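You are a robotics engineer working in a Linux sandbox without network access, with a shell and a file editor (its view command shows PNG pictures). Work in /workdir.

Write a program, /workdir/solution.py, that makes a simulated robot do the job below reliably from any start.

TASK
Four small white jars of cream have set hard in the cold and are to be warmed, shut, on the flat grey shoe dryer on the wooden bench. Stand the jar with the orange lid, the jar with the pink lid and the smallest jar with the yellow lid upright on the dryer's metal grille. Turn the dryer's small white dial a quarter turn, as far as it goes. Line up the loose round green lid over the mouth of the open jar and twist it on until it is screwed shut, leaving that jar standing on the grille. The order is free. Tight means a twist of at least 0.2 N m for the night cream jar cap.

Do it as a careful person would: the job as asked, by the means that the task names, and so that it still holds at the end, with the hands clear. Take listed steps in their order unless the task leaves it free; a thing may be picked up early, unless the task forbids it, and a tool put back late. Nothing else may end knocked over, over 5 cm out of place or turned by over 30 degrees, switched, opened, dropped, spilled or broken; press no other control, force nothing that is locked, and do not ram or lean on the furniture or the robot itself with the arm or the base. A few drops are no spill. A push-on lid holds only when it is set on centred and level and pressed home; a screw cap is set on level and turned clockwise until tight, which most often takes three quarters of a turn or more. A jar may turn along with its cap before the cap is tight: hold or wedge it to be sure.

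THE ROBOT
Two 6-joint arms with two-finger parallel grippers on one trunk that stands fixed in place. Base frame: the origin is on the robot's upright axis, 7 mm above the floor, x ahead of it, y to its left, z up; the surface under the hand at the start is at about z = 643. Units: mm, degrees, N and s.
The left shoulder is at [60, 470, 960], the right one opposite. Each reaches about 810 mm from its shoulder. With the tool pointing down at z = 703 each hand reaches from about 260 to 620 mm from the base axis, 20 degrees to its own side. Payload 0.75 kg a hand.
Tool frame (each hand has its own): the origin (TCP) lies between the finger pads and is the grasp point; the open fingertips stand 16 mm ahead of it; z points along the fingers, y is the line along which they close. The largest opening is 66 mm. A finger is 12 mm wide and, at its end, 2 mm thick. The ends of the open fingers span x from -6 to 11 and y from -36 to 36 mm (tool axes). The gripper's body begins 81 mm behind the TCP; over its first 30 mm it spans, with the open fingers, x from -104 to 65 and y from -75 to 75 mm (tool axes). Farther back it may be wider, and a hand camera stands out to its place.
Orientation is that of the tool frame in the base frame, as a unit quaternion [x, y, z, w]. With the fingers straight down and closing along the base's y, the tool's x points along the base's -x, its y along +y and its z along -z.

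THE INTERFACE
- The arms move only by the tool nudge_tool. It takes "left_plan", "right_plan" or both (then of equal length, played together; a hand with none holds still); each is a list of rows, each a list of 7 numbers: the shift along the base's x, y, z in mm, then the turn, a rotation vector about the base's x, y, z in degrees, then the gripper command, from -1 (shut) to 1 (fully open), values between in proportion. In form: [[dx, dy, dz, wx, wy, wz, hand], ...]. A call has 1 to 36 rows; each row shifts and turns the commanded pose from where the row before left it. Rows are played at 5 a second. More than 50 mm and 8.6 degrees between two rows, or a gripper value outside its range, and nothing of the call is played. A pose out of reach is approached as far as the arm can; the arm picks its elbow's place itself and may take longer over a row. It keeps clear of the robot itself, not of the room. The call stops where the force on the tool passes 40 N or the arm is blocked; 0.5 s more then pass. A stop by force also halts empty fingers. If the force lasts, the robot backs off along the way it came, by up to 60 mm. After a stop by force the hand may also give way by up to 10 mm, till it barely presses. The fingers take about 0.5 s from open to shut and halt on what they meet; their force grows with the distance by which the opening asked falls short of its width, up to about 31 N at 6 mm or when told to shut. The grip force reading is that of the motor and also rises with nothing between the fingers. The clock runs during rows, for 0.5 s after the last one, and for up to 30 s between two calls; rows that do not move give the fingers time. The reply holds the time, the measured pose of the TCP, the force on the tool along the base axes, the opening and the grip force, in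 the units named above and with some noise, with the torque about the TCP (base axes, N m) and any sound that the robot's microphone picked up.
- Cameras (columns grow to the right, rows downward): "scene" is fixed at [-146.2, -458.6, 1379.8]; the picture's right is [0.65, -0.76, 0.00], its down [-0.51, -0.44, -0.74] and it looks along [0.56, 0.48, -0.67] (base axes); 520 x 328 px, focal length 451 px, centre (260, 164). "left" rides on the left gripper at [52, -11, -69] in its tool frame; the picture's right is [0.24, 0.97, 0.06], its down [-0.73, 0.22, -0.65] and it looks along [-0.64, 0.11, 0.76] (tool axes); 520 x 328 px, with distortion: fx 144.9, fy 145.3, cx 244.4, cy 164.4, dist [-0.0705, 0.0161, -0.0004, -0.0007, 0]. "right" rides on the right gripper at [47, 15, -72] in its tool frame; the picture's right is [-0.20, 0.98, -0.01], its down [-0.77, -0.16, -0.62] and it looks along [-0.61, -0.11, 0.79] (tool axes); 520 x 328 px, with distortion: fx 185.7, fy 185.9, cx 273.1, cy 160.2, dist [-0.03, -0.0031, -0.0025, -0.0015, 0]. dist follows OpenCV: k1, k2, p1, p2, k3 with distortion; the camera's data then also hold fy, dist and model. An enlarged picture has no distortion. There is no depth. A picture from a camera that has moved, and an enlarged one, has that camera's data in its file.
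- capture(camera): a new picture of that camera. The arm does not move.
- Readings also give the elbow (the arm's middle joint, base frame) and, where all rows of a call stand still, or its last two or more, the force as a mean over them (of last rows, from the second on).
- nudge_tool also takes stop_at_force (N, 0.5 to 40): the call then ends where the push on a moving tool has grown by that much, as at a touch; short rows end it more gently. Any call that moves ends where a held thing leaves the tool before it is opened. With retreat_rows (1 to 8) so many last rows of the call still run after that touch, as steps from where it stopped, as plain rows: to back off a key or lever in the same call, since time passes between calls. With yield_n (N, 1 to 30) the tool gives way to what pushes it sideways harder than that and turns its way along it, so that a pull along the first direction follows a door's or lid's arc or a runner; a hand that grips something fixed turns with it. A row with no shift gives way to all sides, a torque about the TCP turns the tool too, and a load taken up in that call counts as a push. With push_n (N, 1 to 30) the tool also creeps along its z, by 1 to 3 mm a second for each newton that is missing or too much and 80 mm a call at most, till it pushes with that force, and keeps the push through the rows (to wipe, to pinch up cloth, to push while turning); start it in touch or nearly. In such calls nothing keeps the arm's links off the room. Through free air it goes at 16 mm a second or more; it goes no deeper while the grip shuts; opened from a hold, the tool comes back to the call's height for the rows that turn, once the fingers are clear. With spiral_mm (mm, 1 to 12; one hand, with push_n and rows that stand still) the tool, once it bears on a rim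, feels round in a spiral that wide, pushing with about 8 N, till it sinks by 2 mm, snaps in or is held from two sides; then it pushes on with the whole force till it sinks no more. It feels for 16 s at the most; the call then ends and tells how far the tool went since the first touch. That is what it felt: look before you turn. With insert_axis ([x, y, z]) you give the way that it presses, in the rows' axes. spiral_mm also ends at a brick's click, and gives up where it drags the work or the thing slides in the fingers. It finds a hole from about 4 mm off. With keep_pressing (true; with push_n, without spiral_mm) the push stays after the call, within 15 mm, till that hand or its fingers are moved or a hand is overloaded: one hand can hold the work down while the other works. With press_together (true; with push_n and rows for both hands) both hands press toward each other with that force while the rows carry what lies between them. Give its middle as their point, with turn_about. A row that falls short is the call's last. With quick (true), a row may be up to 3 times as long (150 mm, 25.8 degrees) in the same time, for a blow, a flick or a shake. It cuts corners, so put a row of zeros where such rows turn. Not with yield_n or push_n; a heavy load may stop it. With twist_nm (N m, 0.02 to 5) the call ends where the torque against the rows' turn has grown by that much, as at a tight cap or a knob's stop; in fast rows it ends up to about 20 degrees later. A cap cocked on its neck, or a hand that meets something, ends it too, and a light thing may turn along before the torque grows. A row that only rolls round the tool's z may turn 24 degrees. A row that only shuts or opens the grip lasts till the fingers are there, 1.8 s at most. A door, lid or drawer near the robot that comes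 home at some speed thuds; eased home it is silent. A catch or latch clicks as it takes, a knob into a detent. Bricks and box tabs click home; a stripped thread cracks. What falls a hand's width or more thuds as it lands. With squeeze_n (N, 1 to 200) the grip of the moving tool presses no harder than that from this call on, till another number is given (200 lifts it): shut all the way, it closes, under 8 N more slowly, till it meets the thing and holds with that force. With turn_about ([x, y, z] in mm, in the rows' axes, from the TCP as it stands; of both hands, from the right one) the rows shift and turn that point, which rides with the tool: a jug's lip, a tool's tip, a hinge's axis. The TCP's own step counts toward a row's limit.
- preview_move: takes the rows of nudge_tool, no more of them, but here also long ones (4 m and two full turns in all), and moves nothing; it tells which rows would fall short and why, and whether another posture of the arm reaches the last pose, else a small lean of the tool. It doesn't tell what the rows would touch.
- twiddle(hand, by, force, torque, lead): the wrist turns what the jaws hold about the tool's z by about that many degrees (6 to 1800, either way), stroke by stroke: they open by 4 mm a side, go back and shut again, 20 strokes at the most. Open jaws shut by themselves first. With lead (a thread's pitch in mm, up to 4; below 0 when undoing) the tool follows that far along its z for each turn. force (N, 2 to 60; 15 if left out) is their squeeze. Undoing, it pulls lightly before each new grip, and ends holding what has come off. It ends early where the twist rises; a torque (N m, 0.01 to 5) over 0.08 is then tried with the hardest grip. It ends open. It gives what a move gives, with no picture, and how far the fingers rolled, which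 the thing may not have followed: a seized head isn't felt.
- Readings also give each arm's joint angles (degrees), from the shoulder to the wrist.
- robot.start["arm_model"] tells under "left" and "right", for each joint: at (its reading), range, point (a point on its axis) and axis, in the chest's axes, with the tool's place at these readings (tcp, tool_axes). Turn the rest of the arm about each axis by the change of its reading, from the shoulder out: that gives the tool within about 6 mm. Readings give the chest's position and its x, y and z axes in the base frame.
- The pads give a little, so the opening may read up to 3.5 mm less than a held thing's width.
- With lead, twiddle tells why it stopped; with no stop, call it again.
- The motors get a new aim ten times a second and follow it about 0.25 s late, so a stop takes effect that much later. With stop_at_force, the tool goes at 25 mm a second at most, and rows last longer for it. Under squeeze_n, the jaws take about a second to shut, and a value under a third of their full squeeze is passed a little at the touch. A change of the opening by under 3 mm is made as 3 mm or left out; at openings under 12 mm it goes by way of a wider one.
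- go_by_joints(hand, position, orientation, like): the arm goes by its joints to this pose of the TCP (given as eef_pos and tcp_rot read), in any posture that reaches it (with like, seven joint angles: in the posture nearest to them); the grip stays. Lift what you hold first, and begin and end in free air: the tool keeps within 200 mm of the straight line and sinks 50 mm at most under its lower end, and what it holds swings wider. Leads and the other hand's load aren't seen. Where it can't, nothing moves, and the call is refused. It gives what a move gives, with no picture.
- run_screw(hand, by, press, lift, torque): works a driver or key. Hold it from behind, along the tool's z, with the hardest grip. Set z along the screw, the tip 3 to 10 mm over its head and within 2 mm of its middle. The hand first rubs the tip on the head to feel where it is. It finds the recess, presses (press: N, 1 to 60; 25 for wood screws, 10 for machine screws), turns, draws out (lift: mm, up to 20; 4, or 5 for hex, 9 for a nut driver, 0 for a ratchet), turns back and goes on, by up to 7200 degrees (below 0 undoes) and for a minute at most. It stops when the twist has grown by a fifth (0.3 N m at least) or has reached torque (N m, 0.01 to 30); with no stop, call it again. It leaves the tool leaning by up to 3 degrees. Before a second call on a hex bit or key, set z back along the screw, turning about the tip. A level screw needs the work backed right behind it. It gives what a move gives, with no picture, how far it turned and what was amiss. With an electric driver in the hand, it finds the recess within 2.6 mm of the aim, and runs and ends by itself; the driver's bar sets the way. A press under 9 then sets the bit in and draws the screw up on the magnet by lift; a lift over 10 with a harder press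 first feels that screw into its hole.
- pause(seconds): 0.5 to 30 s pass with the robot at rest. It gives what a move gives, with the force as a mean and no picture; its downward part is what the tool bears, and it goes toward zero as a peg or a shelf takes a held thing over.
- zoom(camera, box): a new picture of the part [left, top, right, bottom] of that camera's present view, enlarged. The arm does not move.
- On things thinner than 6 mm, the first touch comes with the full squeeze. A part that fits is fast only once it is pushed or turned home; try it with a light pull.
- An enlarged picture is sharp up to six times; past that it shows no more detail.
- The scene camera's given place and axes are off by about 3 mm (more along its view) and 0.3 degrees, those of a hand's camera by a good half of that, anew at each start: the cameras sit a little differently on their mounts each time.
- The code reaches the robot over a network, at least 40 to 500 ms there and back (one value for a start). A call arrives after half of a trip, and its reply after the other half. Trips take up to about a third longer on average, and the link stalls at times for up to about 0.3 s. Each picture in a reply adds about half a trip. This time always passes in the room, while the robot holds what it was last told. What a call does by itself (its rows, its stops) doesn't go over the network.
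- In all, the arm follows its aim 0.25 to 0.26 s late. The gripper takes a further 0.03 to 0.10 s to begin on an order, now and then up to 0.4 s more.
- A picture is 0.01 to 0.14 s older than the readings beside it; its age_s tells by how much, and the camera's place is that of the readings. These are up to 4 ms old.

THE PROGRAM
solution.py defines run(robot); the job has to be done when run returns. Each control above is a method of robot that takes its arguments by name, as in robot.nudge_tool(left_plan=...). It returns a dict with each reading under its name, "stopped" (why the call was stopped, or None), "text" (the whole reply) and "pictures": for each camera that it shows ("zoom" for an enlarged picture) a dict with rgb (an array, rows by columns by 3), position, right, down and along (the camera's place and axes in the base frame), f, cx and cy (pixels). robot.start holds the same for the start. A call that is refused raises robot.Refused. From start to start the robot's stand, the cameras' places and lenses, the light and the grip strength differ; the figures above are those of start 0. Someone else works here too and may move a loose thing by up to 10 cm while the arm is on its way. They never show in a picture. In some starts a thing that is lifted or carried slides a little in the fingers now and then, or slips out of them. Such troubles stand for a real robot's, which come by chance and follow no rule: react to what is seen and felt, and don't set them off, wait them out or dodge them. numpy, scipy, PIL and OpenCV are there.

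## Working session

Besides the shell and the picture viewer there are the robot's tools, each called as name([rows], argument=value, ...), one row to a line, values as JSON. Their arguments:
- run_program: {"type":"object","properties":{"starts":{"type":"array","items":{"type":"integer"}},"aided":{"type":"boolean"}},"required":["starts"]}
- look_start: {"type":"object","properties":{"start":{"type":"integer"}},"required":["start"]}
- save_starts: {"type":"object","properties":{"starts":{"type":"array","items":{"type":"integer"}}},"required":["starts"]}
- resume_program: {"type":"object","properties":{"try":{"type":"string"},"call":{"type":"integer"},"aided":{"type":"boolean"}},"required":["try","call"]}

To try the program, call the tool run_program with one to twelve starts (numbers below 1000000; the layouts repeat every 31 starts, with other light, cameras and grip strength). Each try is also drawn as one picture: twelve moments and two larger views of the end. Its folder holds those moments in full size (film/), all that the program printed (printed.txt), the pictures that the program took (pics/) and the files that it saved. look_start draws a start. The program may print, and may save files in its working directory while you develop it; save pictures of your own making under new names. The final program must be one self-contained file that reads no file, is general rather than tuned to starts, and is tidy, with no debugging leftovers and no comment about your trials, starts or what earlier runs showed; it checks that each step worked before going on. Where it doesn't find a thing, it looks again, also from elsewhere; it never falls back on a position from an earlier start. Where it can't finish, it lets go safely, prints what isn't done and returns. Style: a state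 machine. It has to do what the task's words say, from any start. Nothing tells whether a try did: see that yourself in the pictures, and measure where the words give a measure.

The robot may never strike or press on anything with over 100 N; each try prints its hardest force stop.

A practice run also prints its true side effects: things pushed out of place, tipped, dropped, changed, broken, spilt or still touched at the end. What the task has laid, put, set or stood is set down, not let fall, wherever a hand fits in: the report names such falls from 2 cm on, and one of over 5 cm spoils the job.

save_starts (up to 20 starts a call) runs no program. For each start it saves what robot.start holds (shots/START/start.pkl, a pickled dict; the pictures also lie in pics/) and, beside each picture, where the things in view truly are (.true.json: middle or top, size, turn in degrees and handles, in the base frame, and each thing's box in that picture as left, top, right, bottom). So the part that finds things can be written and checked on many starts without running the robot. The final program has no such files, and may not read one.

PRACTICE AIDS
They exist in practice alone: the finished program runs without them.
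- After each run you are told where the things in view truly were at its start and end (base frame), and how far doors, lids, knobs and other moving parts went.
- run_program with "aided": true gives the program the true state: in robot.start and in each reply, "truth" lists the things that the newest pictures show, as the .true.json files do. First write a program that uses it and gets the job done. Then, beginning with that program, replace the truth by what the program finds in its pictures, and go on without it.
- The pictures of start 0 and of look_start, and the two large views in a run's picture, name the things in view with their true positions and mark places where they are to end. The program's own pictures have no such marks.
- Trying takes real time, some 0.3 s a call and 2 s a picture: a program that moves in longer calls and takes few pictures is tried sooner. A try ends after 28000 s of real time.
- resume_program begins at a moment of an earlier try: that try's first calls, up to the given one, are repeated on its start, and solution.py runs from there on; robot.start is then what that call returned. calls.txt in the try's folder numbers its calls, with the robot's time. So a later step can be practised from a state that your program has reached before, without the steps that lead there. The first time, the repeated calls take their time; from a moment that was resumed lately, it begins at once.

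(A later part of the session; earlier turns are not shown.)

View /workdir/tmp/m0.png

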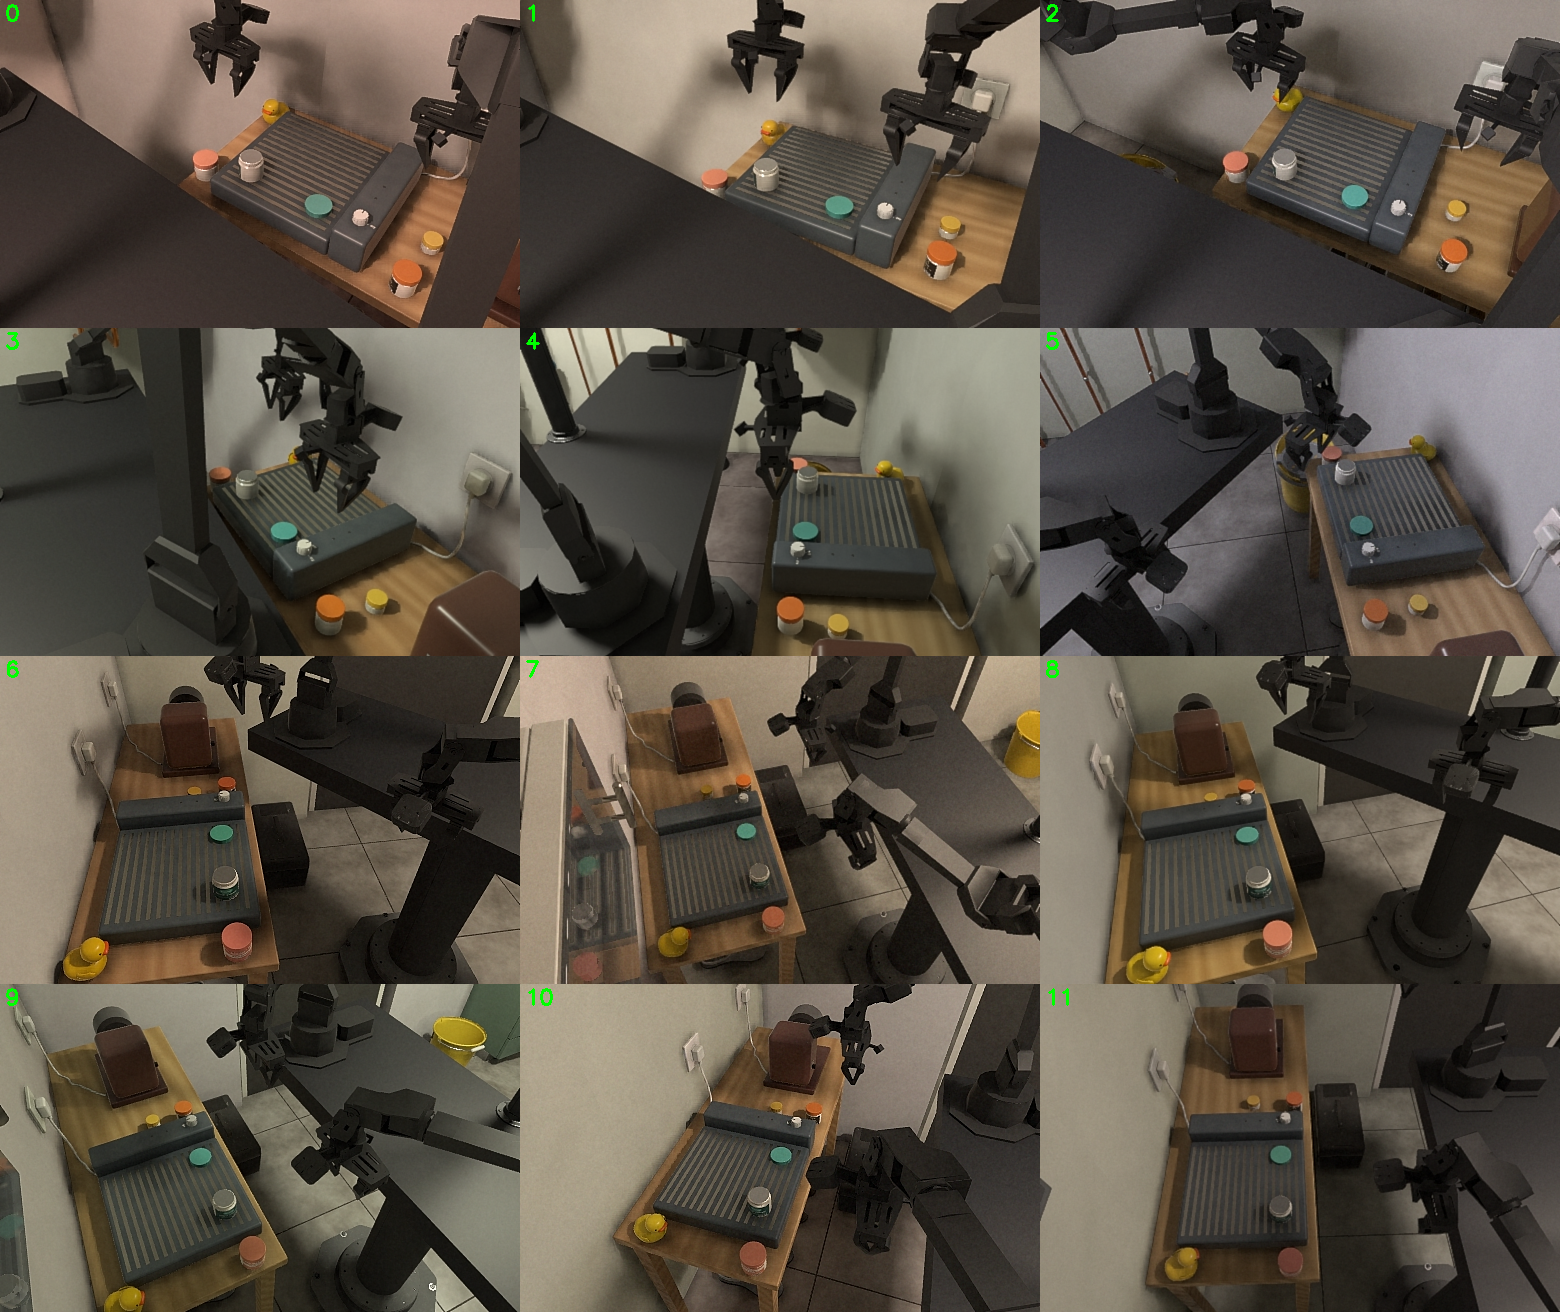

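View /workdir/tmp/m1.png

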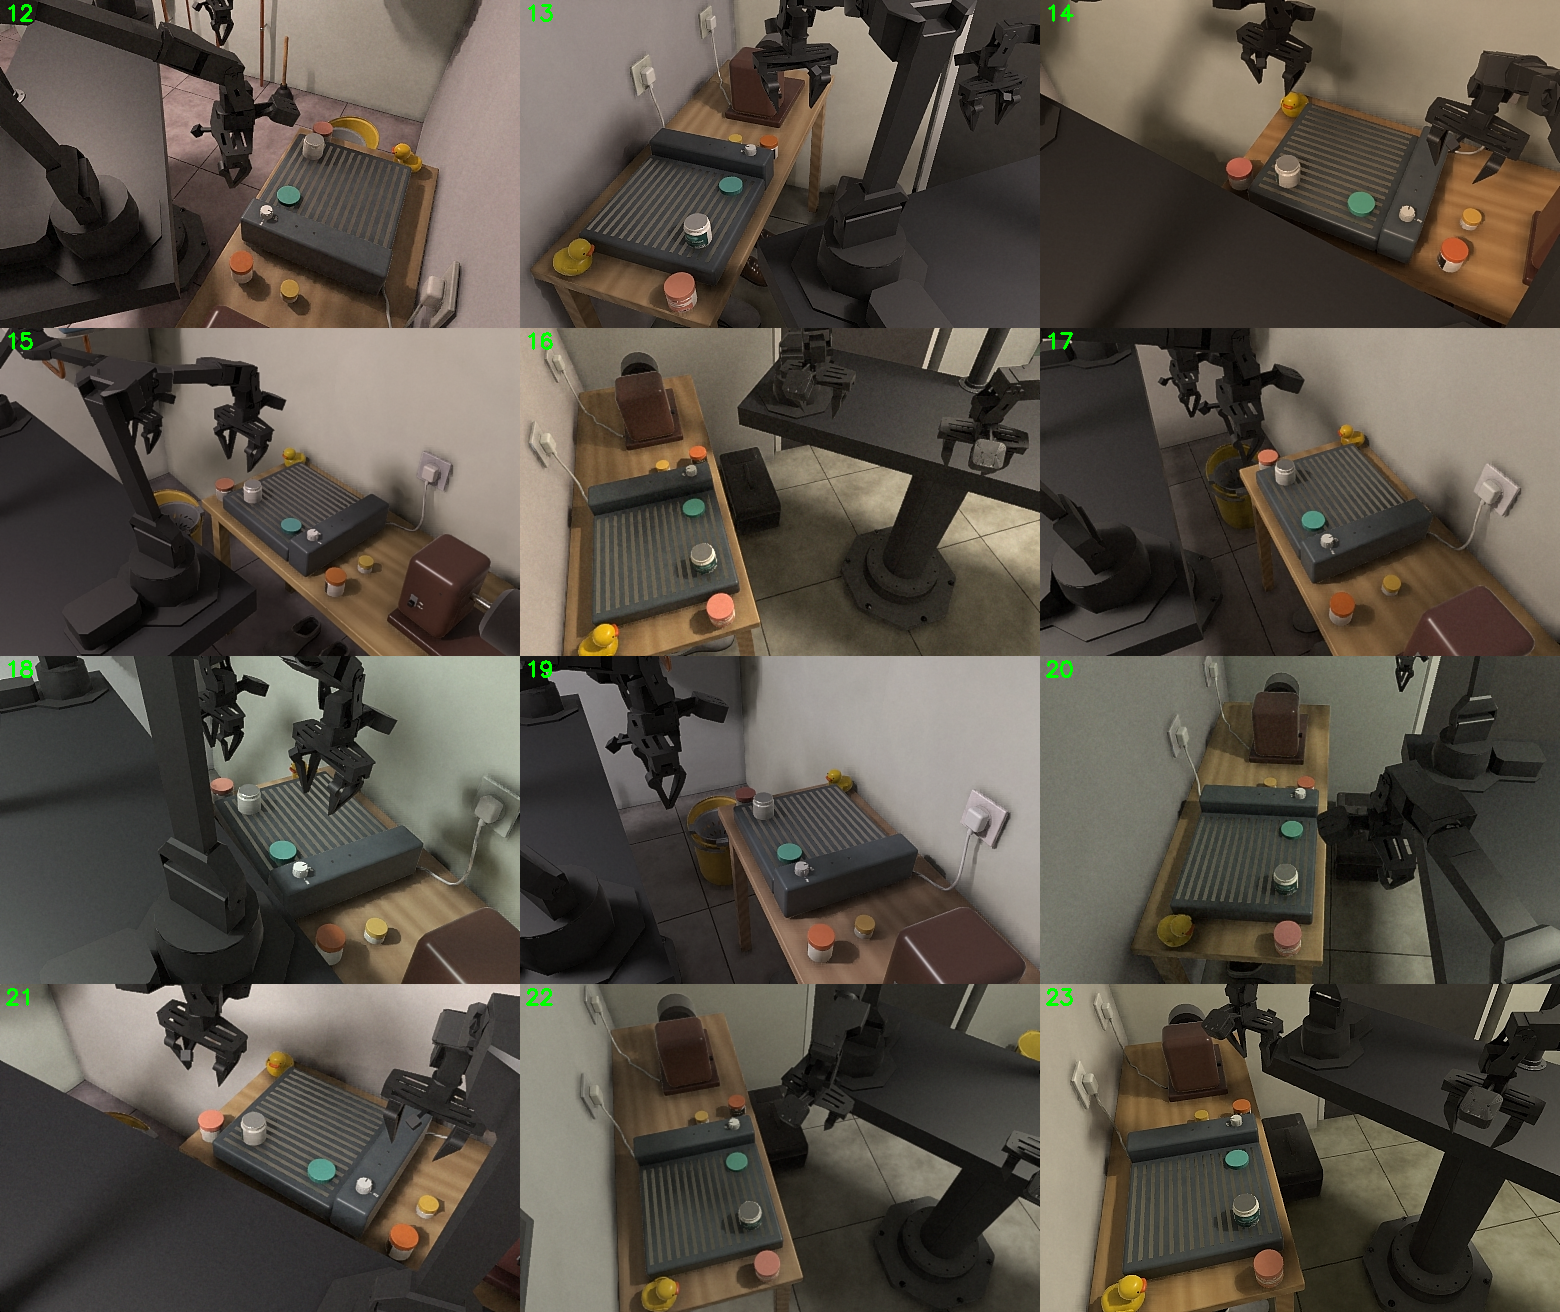

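```bash
cd /workdir; cat > tmp/tab2.py <<'E'
import json,glob,pickle,numpy as np
for s in range(40):
    T={}
    for c in ['scene','left','right']:
        for t in json.load(open(f'shots/{s}/pics/000_{c}.true.json'))['things']:
            T[t['name']]=t
    g=T['shoe dryer grille']; y=np.radians(g['yaw']); c=np.array(g['top'])
    R=np.array([[np.cos(y),np.sin(y)],[-np.sin(y),np.cos(y)]])
    out=f"{s:2d} g{c.astype(int)} {g['yaw']:4.0f} "
    o2=''
    for n,k in [('shoe dryer dial','dial'),('night cream jar','open'),('night cream jar cap','lid'),('face cream jar','pink'),('chest rub jar','org'),('lip balm jar','yel'),('rubber duck','duck'),('shoe polisher','pol')]:
        t=T.get(n)
        if t is None: out+=f' {k} ----'; continue
        p=np.array(t['centre']); q=R@(p[:2]-c[:2])
        out+=f" {k}({q[0]:.0f},{q[1]:.0f})"
        if k not in('duck','pol'): o2+=f" {k}[{p[0]:.0f},{p[1]:.0f}]"
    print(out,T['shoe dryer dial']['now'],T['night cream jar cap']['tilt']); print('      ',o2)
E
python3 tmp/tab2.py
```

```text
 0 g[492 -51 693]  -85  dial(185,-111) open(-80,-95) lid(90,-95) pink(-198,-112) org(298,-137) yel(309,-18) duck(-184,154) pol(570,-16) 0.0 0
        dial[398,-245] open[390,20] lid[405,-149] pink[363,136] org[382,-360] yel[501,-360]
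 1 g[491 -31 693]  -83  dial(185,-109) open(-80,-95) lid(90,-95) pink(-194,-127) org(298,-113) yel(296,-4) duck(-185,124) pol(569,-16) 0.0 0
        dial[405,-228] open[387,37] lid[408,-132] pink[341,146] org[415,-341] yel[523,-325]
 2 g[ 480 -119  692]  -89  dial(186,-109) open(-80,-95) lid(90,-95) pink(-196,-119) org(316,-125) yel(299,-4) duck(-195,142) pol(571,-12) 0.0 0
        dial[374,-307] open[384,-41] lid[387,-211] pink[358,75] org[361,-437] yel[481,-418]
 3 g[424 -86 697]  -86  dial(185,-112) open(-81,-95) lid(89,-96) pink(-195,-116) org(293,-126) yel(306,-23) duck(-186,134) pol(570,-20) 0.0 0
        dial[325,-278] open[324,-12] lid[334,-182] pink[295,100] org[319,-387] yel[422,-393]
 4 g[ 476 -107  694]  -93  dial(185,-110) open(-80,-95) lid(90,-95) pink(-191,-124) org(292,-118) yel(302,-28) duck(-187,133) pol(570,-16) 0.0 0
        dial[356,-286] open[385,-22] lid[376,-192] pink[362,90] org[343,-392] yel[432,-407]
 5 g[511 604 708]  -47  dial(186,-109) open(-79,-95) lid(90,-94) pink(-189,-106) org(307,-121) yel(296,-17) duck ---- pol ---- 0.0 0
        dial[558,394] open[387,597] lid[504,474] pink[304,670] org[632,297] yel[701,376]
 6 g[ 562 -433  704] -129  dial(185,-109) open(-80,-95) lid(90,-94) pink(-190,-107) org(309,-121) yel(310,-25) duck ---- pol(570,-14) 0.0 0
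        dial[361,-508] open[539,-311] lid[432,-444] pink[599,-218] org[273,-597] yel[347,-658]
 7 g[ 624 -213  709]  -91  dial(185,-110) open(-79,-95) lid(91,-94) pink(-193,-103) org(302,-132) yel(313,-10) duck ---- pol ---- 0.0 0
        dial[511,-396] open[530,-132] lid[528,-302] pink[524,-18] org[487,-513] yel[609,-526]
 8 g[ 615 -439  707] -130  dial(186,-109) open(-79,-95) lid(90,-95) pink(-196,-111) org(312,-125) yel(307,-16) duck ---- pol ---- 0.0 0
        dial[412,-511] open[593,-317] lid[484,-447] pink[656,-218] org[319,-598] yel[405,-664]
 9 g[ 575 -263  702]  -93  dial(184,-112) open(-81,-94) lid(89,-96) pink(-195,-110) org(293,-118) yel(306,-24) duck ---- pol ---- 0.0 0
        dial[454,-441] open[485,-177] lid[474,-347] pink[475,-62] org[442,-549] yel[535,-567]
10 g[ 640 -179  705]  -88  dial(184,-111) open(-80,-94) lid(90,-95) pink(-197,-117) org(309,-135) yel(312,-14) duck ---- pol(571,-20) 0.0 0
        dial[535,-367] open[543,-102] lid[548,-272] pink[516,14] org[516,-493] yel[637,-491]
11 g[ 652 -234  705]  -89  dial(185,-111) open(-81,-96) lid(89,-96) pink(-197,-116) org(297,-138) yel(312,-11) duck ---- pol ---- 0.0 0
        dial[544,-421] open[555,-155] lid[558,-325] pink[533,-39] org[519,-533] yel[646,-546]
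12 g[ 575 -371  706] -129  dial(185,-110) open(-80,-95) lid(90,-96) pink(-194,-103) org(291,-118) yel(292,-8) duck ---- pol(570,-17) 0.0 0
        dial[373,-445] open[552,-249] lid[444,-381] pink[617,-156] org[300,-523] yel[385,-593]
13 g[458 699 706]  -40  dial(184,-112) open(-81,-94) lid(90,-96) pink(-198,-110) org(294,-120) yel(305,-17) duck ---- pol ---- 0.0 0
        dial[527,495] open[335,679] lid[465,568] pink[236,742] org[606,418] yel[681,490]
14 g[450 -81 698]  -84  dial(186,-109) open(-79,-96) lid(91,-95) pink(-194,-113) org(292,-115) yel(308,-5) duck(-187,152) pol(570,-11) 0.0 0
        dial[361,-277] open[346,-12] lid[365,-181] pink[317,100] org[366,-383] yel[477,-388]
15 g[ 581 -349  702]  -96  dial(184,-109) open(-81,-95) lid(90,-94) pink(-194,-117) org(290,-128) yel(290,-15) duck ---- pol ---- 0.0 0
        dial[453,-521] open[495,-259] lid[478,-429] pink[485,-144] org[423,-624] yel[536,-636]
16 g[ 598 -598  710] -139  dial(186,-110) open(-80,-95) lid(90,-94) pink(-191,-107) org(305,-137) yel(304,-28) duck ---- pol ---- 0.0 0
        dial[386,-637] open[596,-474] lid[468,-586] pink[672,-392] org[278,-695] yel[350,-776]
17 g[ 570 -291  701]  -87  dial(184,-112) open(-81,-94) lid(89,-96) pink(-193,-101) org(306,-140) yel(301,-9) duck ---- pol ---- 0.0 0
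        dial[468,-481] open[472,-215] lid[479,-385] pink[459,-104] org[446,-604] yel[577,-592]
18 g[ 416 -168  696]  -95  dial(185,-108) open(-80,-95) lid(91,-94) pink(-197,-119) org(307,-114) yel(312,-17) duck(-186,113) pol(570,-11) 0.0 0
        dial[292,-343] open[328,-80] lid[314,-250] pink[315,39] org[276,-464] yel[372,-477]
19 g[ 600 -266  703]  -96  dial(185,-109) open(-80,-95) lid(90,-94) pink(-192,-108) org(314,-127) yel(306,-24) duck ---- pol ---- 0.0 0
        dial[472,-439] open[514,-177] lid[497,-346] pink[513,-64] org[441,-565] yel[544,-568]
20 g[ 560 -238  701]  -89  dial(185,-110) open(-80,-95) lid(90,-95) pink(-199,-109) org(286,-120) yel ---- duck ---- pol(570,-15) 0.0 0
        dial[453,-425] open[464,-160] lid[467,-330] pink[448,-41] org[445,-526]
21 g[ 469 -149  690]  -94  dial(185,-109) open(-80,-95) lid(91,-95) pink(-190,-110) org(289,-132) yel(297,-22) duck ---- pol(570,-12) 0.0 0
        dial[347,-326] open[380,-63] lid[368,-233] pink[373,48] org[317,-428] yel[426,-444]
22 g[ 580 -590  707] -131  dial(186,-109) open(-80,-96) lid(90,-95) pink(-191,-109) org(309,-136) yel(297,-26) duck ---- pol ---- 0.0 0
        dial[376,-659] open[560,-467] lid[449,-596] pink[623,-374] org[275,-734] yel[366,-797]
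23 g[ 569 -458  707] -130  dial(186,-109) open(-79,-95) lid(91,-95) pink(-195,-119) org(304,-133) yel(315,-18) duck ---- pol(570,-14) 0.0 0
        dial[366,-530] open[547,-336] lid[438,-467] pink[603,-232] org[272,-605] yel[353,-688]
24 g[448 -55 690]  -86  dial(185,-110) open(-80,-96) lid(90,-94) pink(-194,-117) org(295,-137) yel(296,-1) duck(-186,153) pol(570,-14) 0.0 0
        dial[351,-247] open[347,18] lid[360,-151] pink[318,130] org[332,-359] yel[468,-350]
25 g[ 462 -135  699]  -88  dial(184,-111) open(-80,-94) lid(90,-96) pink(-195,-122) org(308,-137) yel(301,-11) duck ---- pol(570,-20) 0.0 0
        dial[357,-323] open[365,-58] lid[369,-228] pink[333,56] org[336,-448] yel[462,-436]
26 g[509 -80 695]  -88  dial(185,-110) open(-79,-94) lid(90,-94) pink(-192,-118) org(289,-123) yel(291,-20) duck(-189,117) pol(570,-14) 0.0 0
        dial[406,-269] open[412,-4] lid[418,-173] pink[384,108] org[396,-373] yel[499,-372]
27 g[ 562 -449  703] -130  dial(185,-108) open(-79,-95) lid(90,-94) pink(-192,-107) org(289,-132) yel(299,-3) duck ---- pol ---- 0.0 0
        dial[360,-521] open[540,-327] lid[432,-458] pink[603,-233] org[275,-586] yel[367,-676]
28 g[453 -69 693]  -86  dial(186,-108) open(-80,-96) lid(91,-95) pink(-193,-115) org(308,-115) yel(296,-6) duck(-184,188) pol(570,-11) 0.0 0
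        dial[358,-262] open[352,4] lid[365,-166] pink[325,116] org[360,-384] yel[468,-365]
29 g[ 466 -143  692]  -90  dial(186,-109) open(-79,-96) lid(91,-95) pink(-189,-103) org(303,-115) yel(287,-7) duck(-186,152) pol(570,-11) 0.0 0
        dial[357,-329] open[370,-64] lid[371,-234] pink[363,46] org[351,-446] yel[459,-430]
30 g[506 -91 693]  -90  dial(186,-108) open(-79,-95) lid(91,-94) pink(-189,-124) org(293,-118) yel(315,-11) duck(-186,153) pol(570,-10) 0.0 0
        dial[398,-277] open[411,-12] lid[412,-182] pink[382,98] org[388,-384] yel[495,-406]
31 g[492 -51 693]  -85  dial(185,-111) open(-80,-95) lid(90,-95) pink(-198,-112) org(298,-137) yel(309,-18) duck(-184,154) pol(570,-16) 0.0 0
        dial[398,-245] open[390,20] lid[405,-149] pink[363,136] org[382,-360] yel[501,-360]
32 g[491 -31 693]  -83  dial(185,-109) open(-80,-95) lid(90,-95) pink(-194,-127) org(298,-113) yel(296,-4) duck(-185,124) pol(569,-16) 0.0 0
        dial[405,-228] open[387,37] lid[408,-132] pink[341,146] org[415,-341] yel[523,-325]
33 g[ 480 -119  692]  -89  dial(186,-109) open(-80,-95) lid(90,-95) pink(-196,-119) org(316,-125) yel(299,-4) duck ---- pol(571,-12) 0.0 0
        dial[374,-307] open[384,-41] lid[387,-211] pink[358,75] org[361,-437] yel[481,-418]
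34 g[424 -86 697]  -86  dial(185,-112) open(-81,-95) lid(89,-96) pink(-195,-116) org(293,-126) yel(306,-23) duck(-186,134) pol(570,-20) 0.0 0
        dial[325,-278] open[324,-12] lid[334,-182] pink[295,100] org[319,-387] yel[422,-393]
35 g[ 476 -107  694]  -93  dial(185,-110) open(-80,-95) lid(90,-95) pink(-191,-124) org(292,-118) yel(302,-28) duck(-187,133) pol(570,-16) 0.0 0
        dial[356,-286] open[385,-22] lid[376,-192] pink[362,90] org[343,-392] yel[432,-407]
36 g[511 604 708]  -47  dial(186,-109) open(-79,-95) lid(90,-94) pink(-189,-106) org(307,-121) yel(296,-17) duck ---- pol ---- 0.0 0
        dial[558,394] open[387,597] lid[504,474] pink[304,670] org[632,297] yel[701,376]
37 g[ 562 -433  704] -129  dial(185,-109) open(-80,-95) lid(90,-94) pink(-190,-107) org(309,-121) yel(310,-25) duck ---- pol(570,-14) 0.0 0
        dial[361,-508] open[539,-311] lid[432,-444] pink[599,-218] org[273,-597] yel[347,-658]
38 g[ 624 -213  709]  -91  dial(185,-110) open(-79,-95) lid(91,-94) pink(-193,-103) org(302,-132) yel(313,-10) duck ---- pol ---- 0.0 0
        dial[511,-396] open[530,-132] lid[528,-302] pink[524,-18] org[487,-513] yel[609,-526]
39 g[ 615 -439  707] -130  dial(186,-109) open(-80,-96) lid(90,-95) pink(-196,-111) org(311,-124) yel(307,-16) duck ---- pol(570,-12) 0.0 0
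        dial[412,-511] open[593,-316] lid[484,-447] pink[656,-218] org[320,-597] yel[405,-664]
```

```bash
cd /workdir; cat > solution.py <<'E'
import numpy as np, os, time, pickle
def show(r):
    print({k:v for k,v in r.items() if k not in('pictures','text','truth','arm_model')})
    print('TEXT',r['text'][-600:])
    for c,p in r.get('pictures',{}).items(): print(c,{a:(b if a!='rgb' else b.shape) for a,b in p.items()})
def run(robot):
    print(os.getcwd(), os.listdir('.'), os.path.exists('/workdir/tmp'))
    print([a for a in dir(robot) if not a.startswith('_')])
    print(robot.start['truth'])
    r=robot.zoom(camera='scene',box=[190,100,450,300]); show(r)
    r=robot.zoom(camera='scene',box=[290,185,380,240]); show(r)
    r=robot.zoom(camera='scene',box=[190,135,280,190]); show(r)
    r=robot.zoom(camera='left',box=[160,20,310,110]); show(r)
    r=robot.preview_move(right_plan=[[-64,196,-100,0,0,0,1]]); show(r)
    r=robot.preview_move(right_plan=[[300,196,-100,0,0,0,1]]); show(r)
    r=robot.nudge_tool(right_plan=[[-8,24.5,-12,0,0,0,1]]*8); show(r)
    print(r['truth'])
    r=robot.pause(seconds=1); show(r)
    r=robot.capture(camera='right'); show(r)
    r=robot.zoom(camera='right',box=[150,40,400,200]); show(r)
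    r=robot.zoom(camera='right',box=[0,0,520,328]); show(r)
    r=robot.zoom(camera='right',box=[200,60,300,160]); show(r)
E
```

```text
(no output)
```

run_program(starts=[0], aided=true)

```text
start 0: the program ran to its end; ended at 10 s after 12 calls; force stops 0; side effects: none; picture: runs/004_start0/film.png
truly, at the start (base frame, mm): chest rub jar middle [382.0, -360.0, 668.0], turned -165.0 degrees; shoe dryer grille top [492.0, -51.0, 693.0], turned -85.0 degrees; lip balm jar middle [501.0, -360.0, 657.0], turned -158.0 degrees; face cream jar middle [363.0, 136.0, 667.0], turned -175.0 degrees; shoe dryer dial middle [398.0, -245.0, 742.0], turned to 0.0 degrees (shut 0.0, open 90.0); night cream jar middle [390.0, 20.0, 720.0], turned -175.0 degrees; face cream jar cap middle [363.0, 136.0, 689.0], turned -175.0 degrees; chest rub jar cap middle [382.0, -360.0, 691.0], turned -165.0 degrees; lip balm jar cap middle [501.0, -360.0, 669.0], turned -158.0 degrees; shoe polisher switch middle [441.0, -527.0, 733.0], slid to -0.0 (shut 0.0, open 12.0); shoe dryer plug middle [738.0, -311.0, 843.0], turned -85.0 degrees; shoe polisher middle [526.0, -620.0, 743.0], turned -85.0 degrees; night cream jar cap middle [405.0, -149.0, 699.0], turned -175.0 degrees; shoe dryer cord middle [712.0, -298.0, 699.0]; shoe dryer middle [495.0, -86.0, 688.0], turned -85.0 degrees; rubber duck middle [629.0, 146.0, 680.0], turned -175.0 degrees
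truly, at the end (base frame, mm): chest rub jar middle [382.0, -360.0, 668.0], turned -165.0 degrees; shoe dryer grille top [492.0, -51.0, 693.0], turned -85.0 degrees; face cream jar middle [363.0, 136.0, 667.0], turned -175.0 degrees; shoe dryer dial middle [398.0, -245.0, 742.0], turned to 0.0 degrees (shut 0.0, open 90.0); night cream jar middle [390.0, 20.0, 720.0], turned -175.0 degrees; night cream jar cap middle [405.0, -149.0, 699.0], turned -175.0 degrees; shoe dryer middle [495.0, -86.0, 688.0], turned -85.0 degrees; face cream jar cap middle [363.0, 136.0, 689.0], turned -175.0 degrees; chest rub jar cap middle [382.0, -360.0, 691.0], turned -165.0 degrees; lip balm jar cap middle [501.0, -360.0, 669.0], turned -158.0 degrees; rubber duck middle [629.0, 146.0, 680.0], turned -175.0 degrees; shoe dryer cord middle [712.0, -298.0, 699.0]; shoe dryer plug middle [738.0, -311.0, 843.0], turned -85.0 degrees; shoe polisher switch middle [441.0, -527.0, 733.0], slid to -0.0 (shut 0.0, open 12.0); shoe polisher middle [526.0, -620.0, 743.0], turned -85.0 degrees
truly, parts that move: shoe dryer dial turns from 0 (shut) to 90 (open) degrees: 0 at the start, 0 to 0 on the way, 0 at the end; shoe polisher switch slides from 0 (shut) to 12 (open) mm: -0 at the start, -0 to -0 on the way, -0 at the end
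1.1, 3.8], 'right_mean force': [-10.84, -11.31, 3.8], 'right_moment': [-0.17, 0.28, -0.02], 'right_width': 66.0, 'right_grip_force': 0.0, 'right_joint angles': [42.6, 37.6, 0.0, 88.6, 0.1, 54.9, 42.5], 'right_elbow': [228.9, -314.0, 1160.8], 'chest position': [0.1, -0.1, 959.9], 'chest axes': [[1.0, 0.0, 0.0], [0.0, 1.0, 0.0], [0.0, 0.0, 1.0]]}
TEXT 1, 0.64]
left_moment: [0.06, -0.04, -0.01]
left_width: 66.0
left_grip_force: 0.1
left_joint angles: [46.9, 34.7, 0.0, 71.7, 0.0, 74.7, 46.9]
left_elbow: [209.8, 310.0, 1173.0]
right_eef_pos: [405.0, -152.6, 784.9]
right_tcp_rot: [0.0, 1.0, -0.006, -0.007]
right_force: [-11.2, -11.1, 3.8]
right_mean force: [-10.84, -11.31, 3.8]
right_moment: [-0.17, 0.28, -0.02]
right_width: 66.0
right_grip_force: 0.0
right_joint angles: [42.6, 37.6, 0.0, 88.6, 0.1, 54.9, 42.5]
right_elbow: [228.9, -314.0, 1160.8]
chest position: [0.1, -0.1, 959.9]
chest axes: [[1.0, 0.0, 0.0], [0.0, 1.0, 0.0], [0.0, 0.0, 1.0]]
{'stopped': None, 'taken': ''}
TEXT taken
right {'position': array([ 359.2, -136.3,  856.8]), 'right': array([ 0.1944,  0.9809, -0.0039]), 'down': array([ 0.7792, -0.152 ,  0.6081]), 'along': array([ 0.5959, -0.1212, -0.7938]), 'f': 185.7, 'cx': 273.1, 'cy': 160.2, 'fy': 185.9, 'dist': array([-0.03  , -0.0031, -0.0025, -0.0015,  0.    ]), 'model': 'radial', 'age_s': 0.044, 'rgb': (328, 520, 3)}
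{'stopped': None, '2.00 times; it has an f, cx and cy of its own': ''}
TEXT 2.00 times; it has an f, cx and cy of its own
zoom {'position': array([ 359.2, -136.3,  856.8]), 'right': array([ 0.1944,  0.9809, -0.0039]), 'down': array([ 0.7792, -0.152 ,  0.6081]), 'along': array([ 0.596 , -0.1212, -0.7938]), 'f': 370.7, 'cx': 254.8, 'cy': 245.9, 'age_s': 0.016, 'rgb': (327, 520, 3)}
{'stopped': None, '0.80 times; it has an f, cx and cy of its own': ''}
TEXT 0.80 times; it has an f, cx and cy of its own
zoom {'position': array([ 359.2, -136.3,  856.8]), 'right': array([ 0.1944,  0.9809, -0.0039]), 'down': array([ 0.7792, -0.152 ,  0.6081]), 'along': array([ 0.596 , -0.1212, -0.7938]), 'f': 148.7, 'cx': 281.1, 'cy': 151.6, 'age_s': 0.031, 'rgb': (327, 520, 3)}
{'stopped': None, '3.25 times; it has an f, cx and cy of its own': ''}
TEXT 3.25 times; it has an f, cx and cy of its own
zoom {'position': array([ 359.2, -136.2,  856.8]), 'right': array([ 0.1944,  0.9809, -0.0039]), 'down': array([ 0.7792, -0.152 ,  0.6081]), 'along': array([ 0.596 , -0.1212, -0.7938]), 'f': 603.7, 'cx': 335.5, 'cy': 327.7, 'age_s': 0.026, 'rgb': (327, 520, 3)}
```

```bash
cd /workdir; ls -R runs/004_start0; head -c 9000 runs/004_start0/printed.txt; cat runs/004_start0/calls.txt
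```

```text
runs/004_start0:
calls.txt
film
film.png
pics
printed.txt
solution.py

runs/004_start0/film:
00_0s.png
01_0s.png
02_0s.png
03_5s.png
04_5s.png
05_5s.png
06_5s.png
07_5s.png
08_5s.png
09_10s.png
10_10s.png
11_10s.png

runs/004_start0/pics:
000_left.json
000_left.png
000_right.json
000_right.png
000_scene.json
000_scene.png
001_zoom.json
001_zoom.png
002_zoom.json
002_zoom.png
003_zoom.json
003_zoom.png
004_zoom.json
004_zoom.png
010_right.json
010_right.png
011_zoom.json
011_zoom.png
012_zoom.json
012_zoom.png
013_zoom.json
013_zoom.png
/workdir/runs/004_start0 ['.link', 'solution.py', 'printed.txt', 'pics'] True
['Refused', 'start']
[{'name': 'chest rub jar', 'centre': [382.0, -360.0, 668.0], 'size': [48.0, 46.0, 51.0], 'yaw': -165.0, 'tilt': 0, 'foot_top_z': [643.0, 694.0]}, {'name': 'shoe dryer grille', 'top': [492.0, -51.0, 693.0], 'size': [280.0, 300.0], 'yaw': -85.0}, {'name': 'lip balm jar', 'centre': [501.0, -360.0, 657.0], 'size': [36.0, 34.0, 29.0], 'yaw': -158.0, 'tilt': 0, 'foot_top_z': [643.0, 672.0]}, {'name': 'face cream jar', 'centre': [363.0, 136.0, 667.0], 'size': [56.0, 53.0, 49.0], 'yaw': -175.0, 'tilt': 0, 'foot_top_z': [643.0, 692.0]}, {'name': 'shoe dryer dial', 'centre': [398.0, -245.0, 742.0], 'handles': [[398.0, -245.0, 744.0]], 'moves': 'turns', 'axis': [0.0, 0.0, -1.0], 'pivot': [398.0, -245.0, 733.0], 'now': 0.0, 'shut_open': [0.0, 90.0]}, {'name': 'night cream jar', 'centre': [390.0, 20.0, 720.0], 'size': [54.0, 51.0, 54.0], 'yaw': -175.0, 'tilt': 0, 'foot_top_z': [693.0, 747.0]}, {'name': 'face cream jar cap', 'centre': [363.0, 136.0, 689.0], 'size': [58.0, 58.0, 13.0], 'yaw': -175.0, 'tilt': 0, 'foot_top_z': [683.0, 696.0]}, {'name': 'chest rub jar cap', 'centre': [382.0, -360.0, 691.0], 'size': [50.0, 50.0, 13.0], 'yaw': -165.0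, 'tilt': 0, 'foot_top_z': [685.0, 698.0]}, {'name': 'lip balm jar cap', 'centre': [501.0, -360.0, 669.0], 'size': [38.0, 38.0, 13.0], 'yaw': -158.0, 'tilt': 0, 'foot_top_z': [663.0, 676.0]}, {'name': 'shoe polisher switch', 'centre': [441.0, -527.0, 733.0], 'handles': [[438.0, -528.0, 733.0]], 'moves': 'slides', 'axis': [0.0, 0.0, 1.0], 'now': -0.0, 'shut_open': [0.0, 12.0]}, {'name': 'shoe dryer plug', 'centre': [738.0, -311.0, 843.0], 'size': [36.0, 40.0, 43.0], 'yaw': -85.0, 'tilt': 90, 'foot_top_z': [823.0, 863.0]}, {'name': 'shoe polisher', 'centre': [526.0, -620.0, 743.0], 'size': [280.0, 180.0, 200.0], 'yaw': -85.0, 'tilt': 0, 'foot_top_z': [643.0, 843.0]}, {'name': 'night cream jar cap', 'centre': [405.0, -149.0, 699.0], 'size': [56.0, 56.0, 13.0], 'yaw': -175.0, 'tilt': 0, 'foot_top_z': [693.0, 705.0]}, {'name': 'shoe dryer cord', 'centre': [712.0, -298.0, 699.0], 'corners': [[723.0, -328.0, 693.0], [725.0, -327.0, 714.0], [671.0, -222.0, 663.0], [671.0, -222.0, 663.0]], 'top_z': 813.0}, {'name': 'shoe dryer', 'centre': [495.0, -86.0, 688.0], 'size': [370.0, 320.0, 90.0], 'yaw': -85.0, 'tilt': 0, 'foot_top_z': [643.0, 733.0]}, {'name': 'rubber duck', 'centre': [629.0, 146.0, 680.0], 'size': [86.0, 68.0, 75.0], 'yaw': -175.0, 'tilt': 0, 'foot_top_z': [643.0, 718.0]}]
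{'stopped': None, '1.64 times; it has an f, cx and cy of its own': ''}
TEXT 1.64 times; it has an f, cx and cy of its own
zoom {'position': array([-146.2, -458.6, 1379.8]), 'right': array([ 0.6461, -0.7632,  0.    ]), 'down': array([-0.5145, -0.4355, -0.7386]), 'along': array([ 0.5638,  0.4772, -0.6741]), 'f': 739.0, 'cx': 161.6, 'cy': 105.0, 'age_s': 0.063, 'rgb': (328, 520, 3)}
{'stopped': None, '5.78 times; it has an f, cx and cy of its own': ''}
TEXT 5.78 times; it has an f, cx and cy of its own
zoom {'position': array([-146.2, -458.6, 1379.8]), 'right': array([ 0.6461, -0.7632,  0.    ]), 'down': array([-0.5145, -0.4355, -0.7386]), 'along': array([ 0.5638,  0.4772, -0.6741]), 'f': 2603.4, 'cx': -173.3, 'cy': -116.2, 'age_s': 0.121, 'rgb': (328, 520, 3)}
{'stopped': None, '5.78 times; it has an f, cx and cy of its own': ''}
TEXT 5.78 times; it has an f, cx and cy of its own
zoom {'position': array([-146.2, -458.6, 1379.8]), 'right': array([ 0.6461, -0.7632,  0.    ]), 'down': array([-0.5145, -0.4355, -0.7386]), 'along': array([ 0.5638,  0.4772, -0.6741]), 'f': 2603.4, 'cx': 404.4, 'cy': 172.7, 'age_s': 0.073, 'rgb': (328, 520, 3)}
{'stopped': None, '3.23 times; it has an f, cx and cy of its own': ''}
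TEXT 3.23 times; it has an f, cx and cy of its own
zoom {'position': array([351.9,  91. , 957.9]), 'right': array([-0.2409,  0.9696, -0.0421]), 'down': array([0.7342, 0.2104, 0.6456]), 'along': array([ 0.6348,  0.1246, -0.7625]), 'f': 468.2, 'cx': 292.3, 'cy': 501.8, 'age_s': 0.027, 'rgb': (327, 520, 3)}
{'stopped': None, 'every row is in reach': ''}
TEXT every row is in reach
{'stopped': None, 'right hand would fall short': 'row 1 (row 1: joint 2 at its end (1 is at the shoulder); short by 190.0 mm and 0.0 degrees; no clear posture reaches the last pose from here)'}
TEXT right hand would fall short: row 1 (row 1: joint 2 at its end (1 is at the shoulder); short by 190.0 mm and 0.0 degrees; no clear posture reaches the last pose from here)
{'stopped': None, 't': 5.4, 'left_eef_pos': [404.6, 101.8, 888.3], 'left_tcp_rot': [0.0, 1.0, 0.007, -0.005], 'left_force': [3.2, -2.2, 1.5], 'left_moment': [0.07, -0.03, 0.01], 'left_width': 66.0, 'left_grip_force': 0.0, 'left_joint angles': [46.9, 34.7, 0.0, 71.7, 0.0, 74.7, 46.9], 'left_elbow': [209.8, 310.0, 1173.0], 'right_eef_pos': [404.6, -153.0, 785.2], 'right_tcp_rot': [0.0, 1.0, -0.006, -0.007], 'right_force': [-11.0, -10.8, 3.7], 'right_moment': [-0.14, 0.27, 0.01], 'right_width': 66.0, 'right_grip_force': 0.0, 'right_joint angles': [42.6, 37.5, 0.0, 88.7, 0.1, 54.9, 42.5], 'right_elbow': [228.8, -314.0, 1161.9], "right joints allow a turn about the tool's z of": [130.0, -210.0], 'chest position': [0.1, -0.1, 959.9], 'chest axes': [[1.0, 0.0, 0.0], [0.0, 1.0, 0.0], [0.0, 0.0, 1.0]]}
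TEXT 0.07, -0.03, 0.01]
left_width: 66.0
left_grip_force: 0.0
left_joint angles: [46.9, 34.7, 0.0, 71.7, 0.0, 74.7, 46.9]
left_elbow: [209.8, 310.0, 1173.0]
right_eef_pos: [404.6, -153.0, 785.2]
right_tcp_rot: [0.0, 1.0, -0.006, -0.007]
right_force: [-11.0, -10.8, 3.7]
right_moment: [-0.14, 0.27, 0.01]
right_width: 66.0
right_grip_force: 0.0
right_joint angles: [42.6, 37.5, 0.0, 88.7, 0.1, 54.9, 42.5]
right_elbow: [228.8, -314.0, 1161.9]
right joints allow a turn about the tool's z of: [130.0, -210.0]
chest position: [0.1, -0.1, 959.9]
chest axes: [[1.0, 0.0, 0.0], [0.0, 1.0, 0.0], [0.0, 0.0, 1.0]]
[{'name': 'chest rub jar', 'centre': [382.0, -360.0, 668.0], 'size': [48.0, 46.0, 51.0], 'yaw': -165.0, 'tilt': 0, 'foot_top_z': [643.0, 694.0]}, {'name': 'shoe dryer grille', 'top': [492.0, -51.0, 693.0], 'size': [280.0, 300.0], 'yaw': -85.0}, {'name': 'lip balm jar', 'centre': [501.0, -360.0, 657.0], 'size': [36.0, 34.0, 29.0], 'yaw': -158.0, 'tilt': 0, 'foot_top_z': [643.0, 672.0]}, {'name': 'face cream jar', 'centre': [363.0, 136.0, 667.0], 'size': [56.0, 53.0, 49.0], 'yaw': -175.0, 'tilt': 0, 'foot_top_z': [643.0, 692.0]}, {'name': 'shoe dryer dial', 'centre': [398.0, -245.0, 742.0], 'handles': [[398.0, -245.0, 744.0]], 'moves': 'turns', 'axis': [0.0, 0.0, -1.0], 'pivot': [398.0, -245.0, 733.0], 'now': 0.0, 'shut_open': [0.0, 90.0]}, {'name': 'night cream jar', 'centre': [390.0, 20.0, 720.0], 'size': [54.0, 51.0, 54.0], 'yaw': -175.0, 'tilt': 0, 'foot_top_z': [693.0, 747.0]}, {'name': 'night cream jar cap', 'centre': [405.0, -149.0, 699.0], 'size': [56.0, 56.0, 13.0], 'yaw': -175.0, 'tilt': 0, 'foot_top_z': [693.0, 705.0]}, {'name': 'shoe dryer', 'centre': [495.0, -86.0, 688.0], 'size': [370.0, 320.0, 90.0], 'yaw': -85.0, 'tilt': 0, 'foot_top_z': [643.0, 733.0]}, {'name':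 'face cream jar cap', 'centre': [363.0, 136.0, 689.0], 'size': [58.0, 58.0, 13.0], 'yaw': -175.0, 'tilt': 0, 'foot_top_z': [683.0, 696.0]}, {'name': 'chest rub jar cap', 'centre': [382.0, -360.0, 691.0], 'size': [50.0, 50.0, 13.0], 'yaw': -165.0, 'tilt': 0, 'foot_top_z': [685.0, 698.0]}, {'name': 'lip balm jar cap', 'centre': [501.0, -360.0, 669.0], 'size': [38.0, 38.0, 13.0], 'yaw': -158.0, 'tilt': 0, 'foot_top_z': [663.0, 676.0]}, {'name': 'rubber duck', 'centre': [629.0, 146.0, 680.0], 'size': [86.0, 68.0, 75.0], 'yaw': -175.0, 'tilt': 0, 'foot_top_z': [643.0, 718.0]}, {'name': 'shoe dryer cord', 'centre': [712.0, -298.0, 699.0], 'corners': [[723.0, -328.0, 693.0], [725.0, -327.0, 714.0], [671.0, -222.0, 663.0], [671.0, -222.0, 663.0]], 'top_z': 813.0}, {'name': 'shoe dryer plug', 'centre': [738.0, -311.0, 843.0], 'size': [36.0, 40.0, 43.0], 'yaw': -85.0, 'tilt': 90, 'foot_top_z': [823.0, 863.0]}, {'name': 'shoe polisher switch', 'centre': [441.0, -527.0, 733.0], 'handles': [[438.0, -528.0, 733.0]], 'moves': 'slides', 'axis': [0.0, 0.0, 1.0], 'now': -0.0, 'shut_open': [0.0, 12.0]}, {'name': 'shoe polisher', 'centre': [526.0, -620.0, 743.0], 'size': [280.0, 180.0, 200.0], 'yaw': -85.0, 'tilt': 0, 'foot_top_z': [643.0, 843.0]}]
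{'stopped': None, 't': 7.3, 'left_eef_pos': [404.6, 101.8, 888.3], 'left_tcp_rot': [0.0, 1.0, 0.007, -0.005], 'left_force': [2.1, -2.5, -0.1], 'left_mean force': [2.83, -2.81, 0.64], 'left_moment': [0.06, -0.04, -0.01], 'left_width': 66.0, 'left_grip_force': 0.1, 'left_joint angles': [46.9, 34.7, 0.0, 71.7, 0.0, 74.7, 46.9], 'left_elbow': [209.8, 310.0, 1173.0], 'right_eef_pos': [405.0, -152.6, 784.9], 'right_tcp_rot': [0.0, 1.0, -0.006, -0.007], 'right_force': [-11.2, -11.1, 3.8], 'right_mean force': [-10.84, -11.31, 3.8], 'right_moment': [-0.17, 0.28, -0.02], 'right_width': 66.0, 'right_grip_force': 0.0, 'right_joint1 0.3 s zoom
2 0.8 s zoom
3 1.4 s zoom
4 2.0 s zoom
5 2.6 s preview_move
6 3.0 s preview_move
7 5.4 s nudge_tool
8 7.3 s pause
9 7.8 s capture
10 8.3 s zoom
11 8.9 s zoom
12 9.5 s zoom
```

View /workdir/runs/004_start0/film.png

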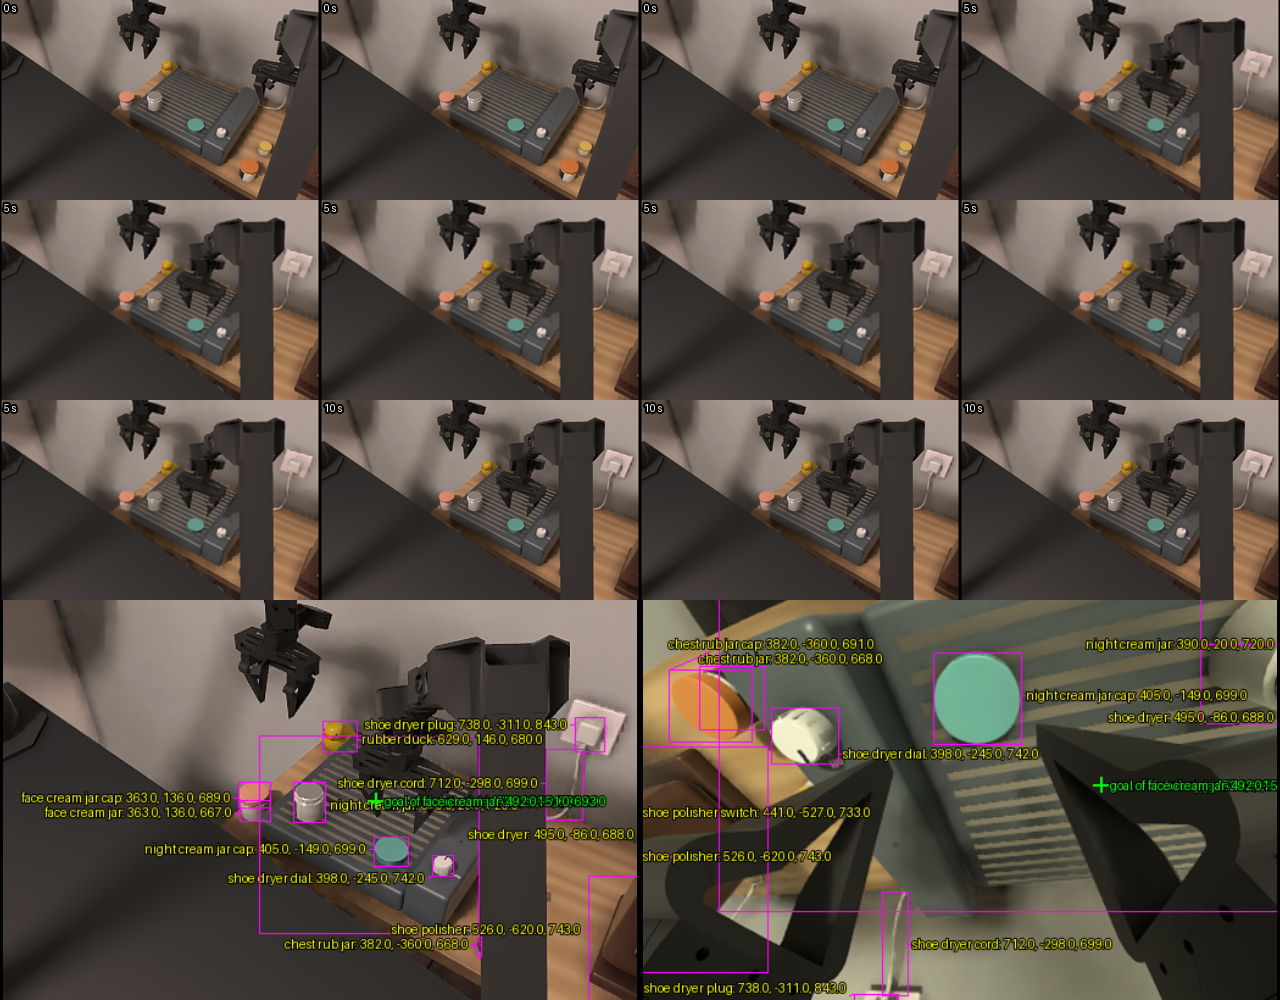

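```bash
cd /workdir; cat > tmp/grid.py <<'E'
import sys,cv2,numpy as np,os
def grid(files,out,cols=3,sc=1.0):
    ims=[]
    for f in files:
        im=cv2.imread(f) if isinstance(f,str) else f
        c=np.zeros((328,520,3),np.uint8)
        if im.shape[0]>328 or im.shape[1]>520:
            k=min(328/im.shape[0],520/im.shape[1]); im=cv2.resize(im,None,fx=k,fy=k,interpolation=cv2.INTER_AREA)
        c[:im.shape[0],:im.shape[1]]=im[:328,:520]
        if sc!=1: c=cv2.resize(c,None,fx=sc,fy=sc,interpolation=cv2.INTER_CUBIC)
        if isinstance(f,str): cv2.putText(c,os.path.basename(f)[:-4],(5,15),0,0.5,(0,255,0),1)
        ims.append(c)
    while len(ims)%cols: ims.append(np.zeros_like(ims[0]))
    cv2.imwrite(out,np.vstack([np.hstack(ims[i:i+cols]) for i in range(0,len(ims),cols)]))
if __name__=='__main__':
    grid(sys.argv[4:],sys.argv[1],int(sys.argv[2]),float(sys.argv[3]))
E
python3 tmp/grid.py tmp/g.png 3 1 runs/004_start0/pics/0{01,02,03,04,10,11,12,13}_*.png
```

```text
(no output)
```

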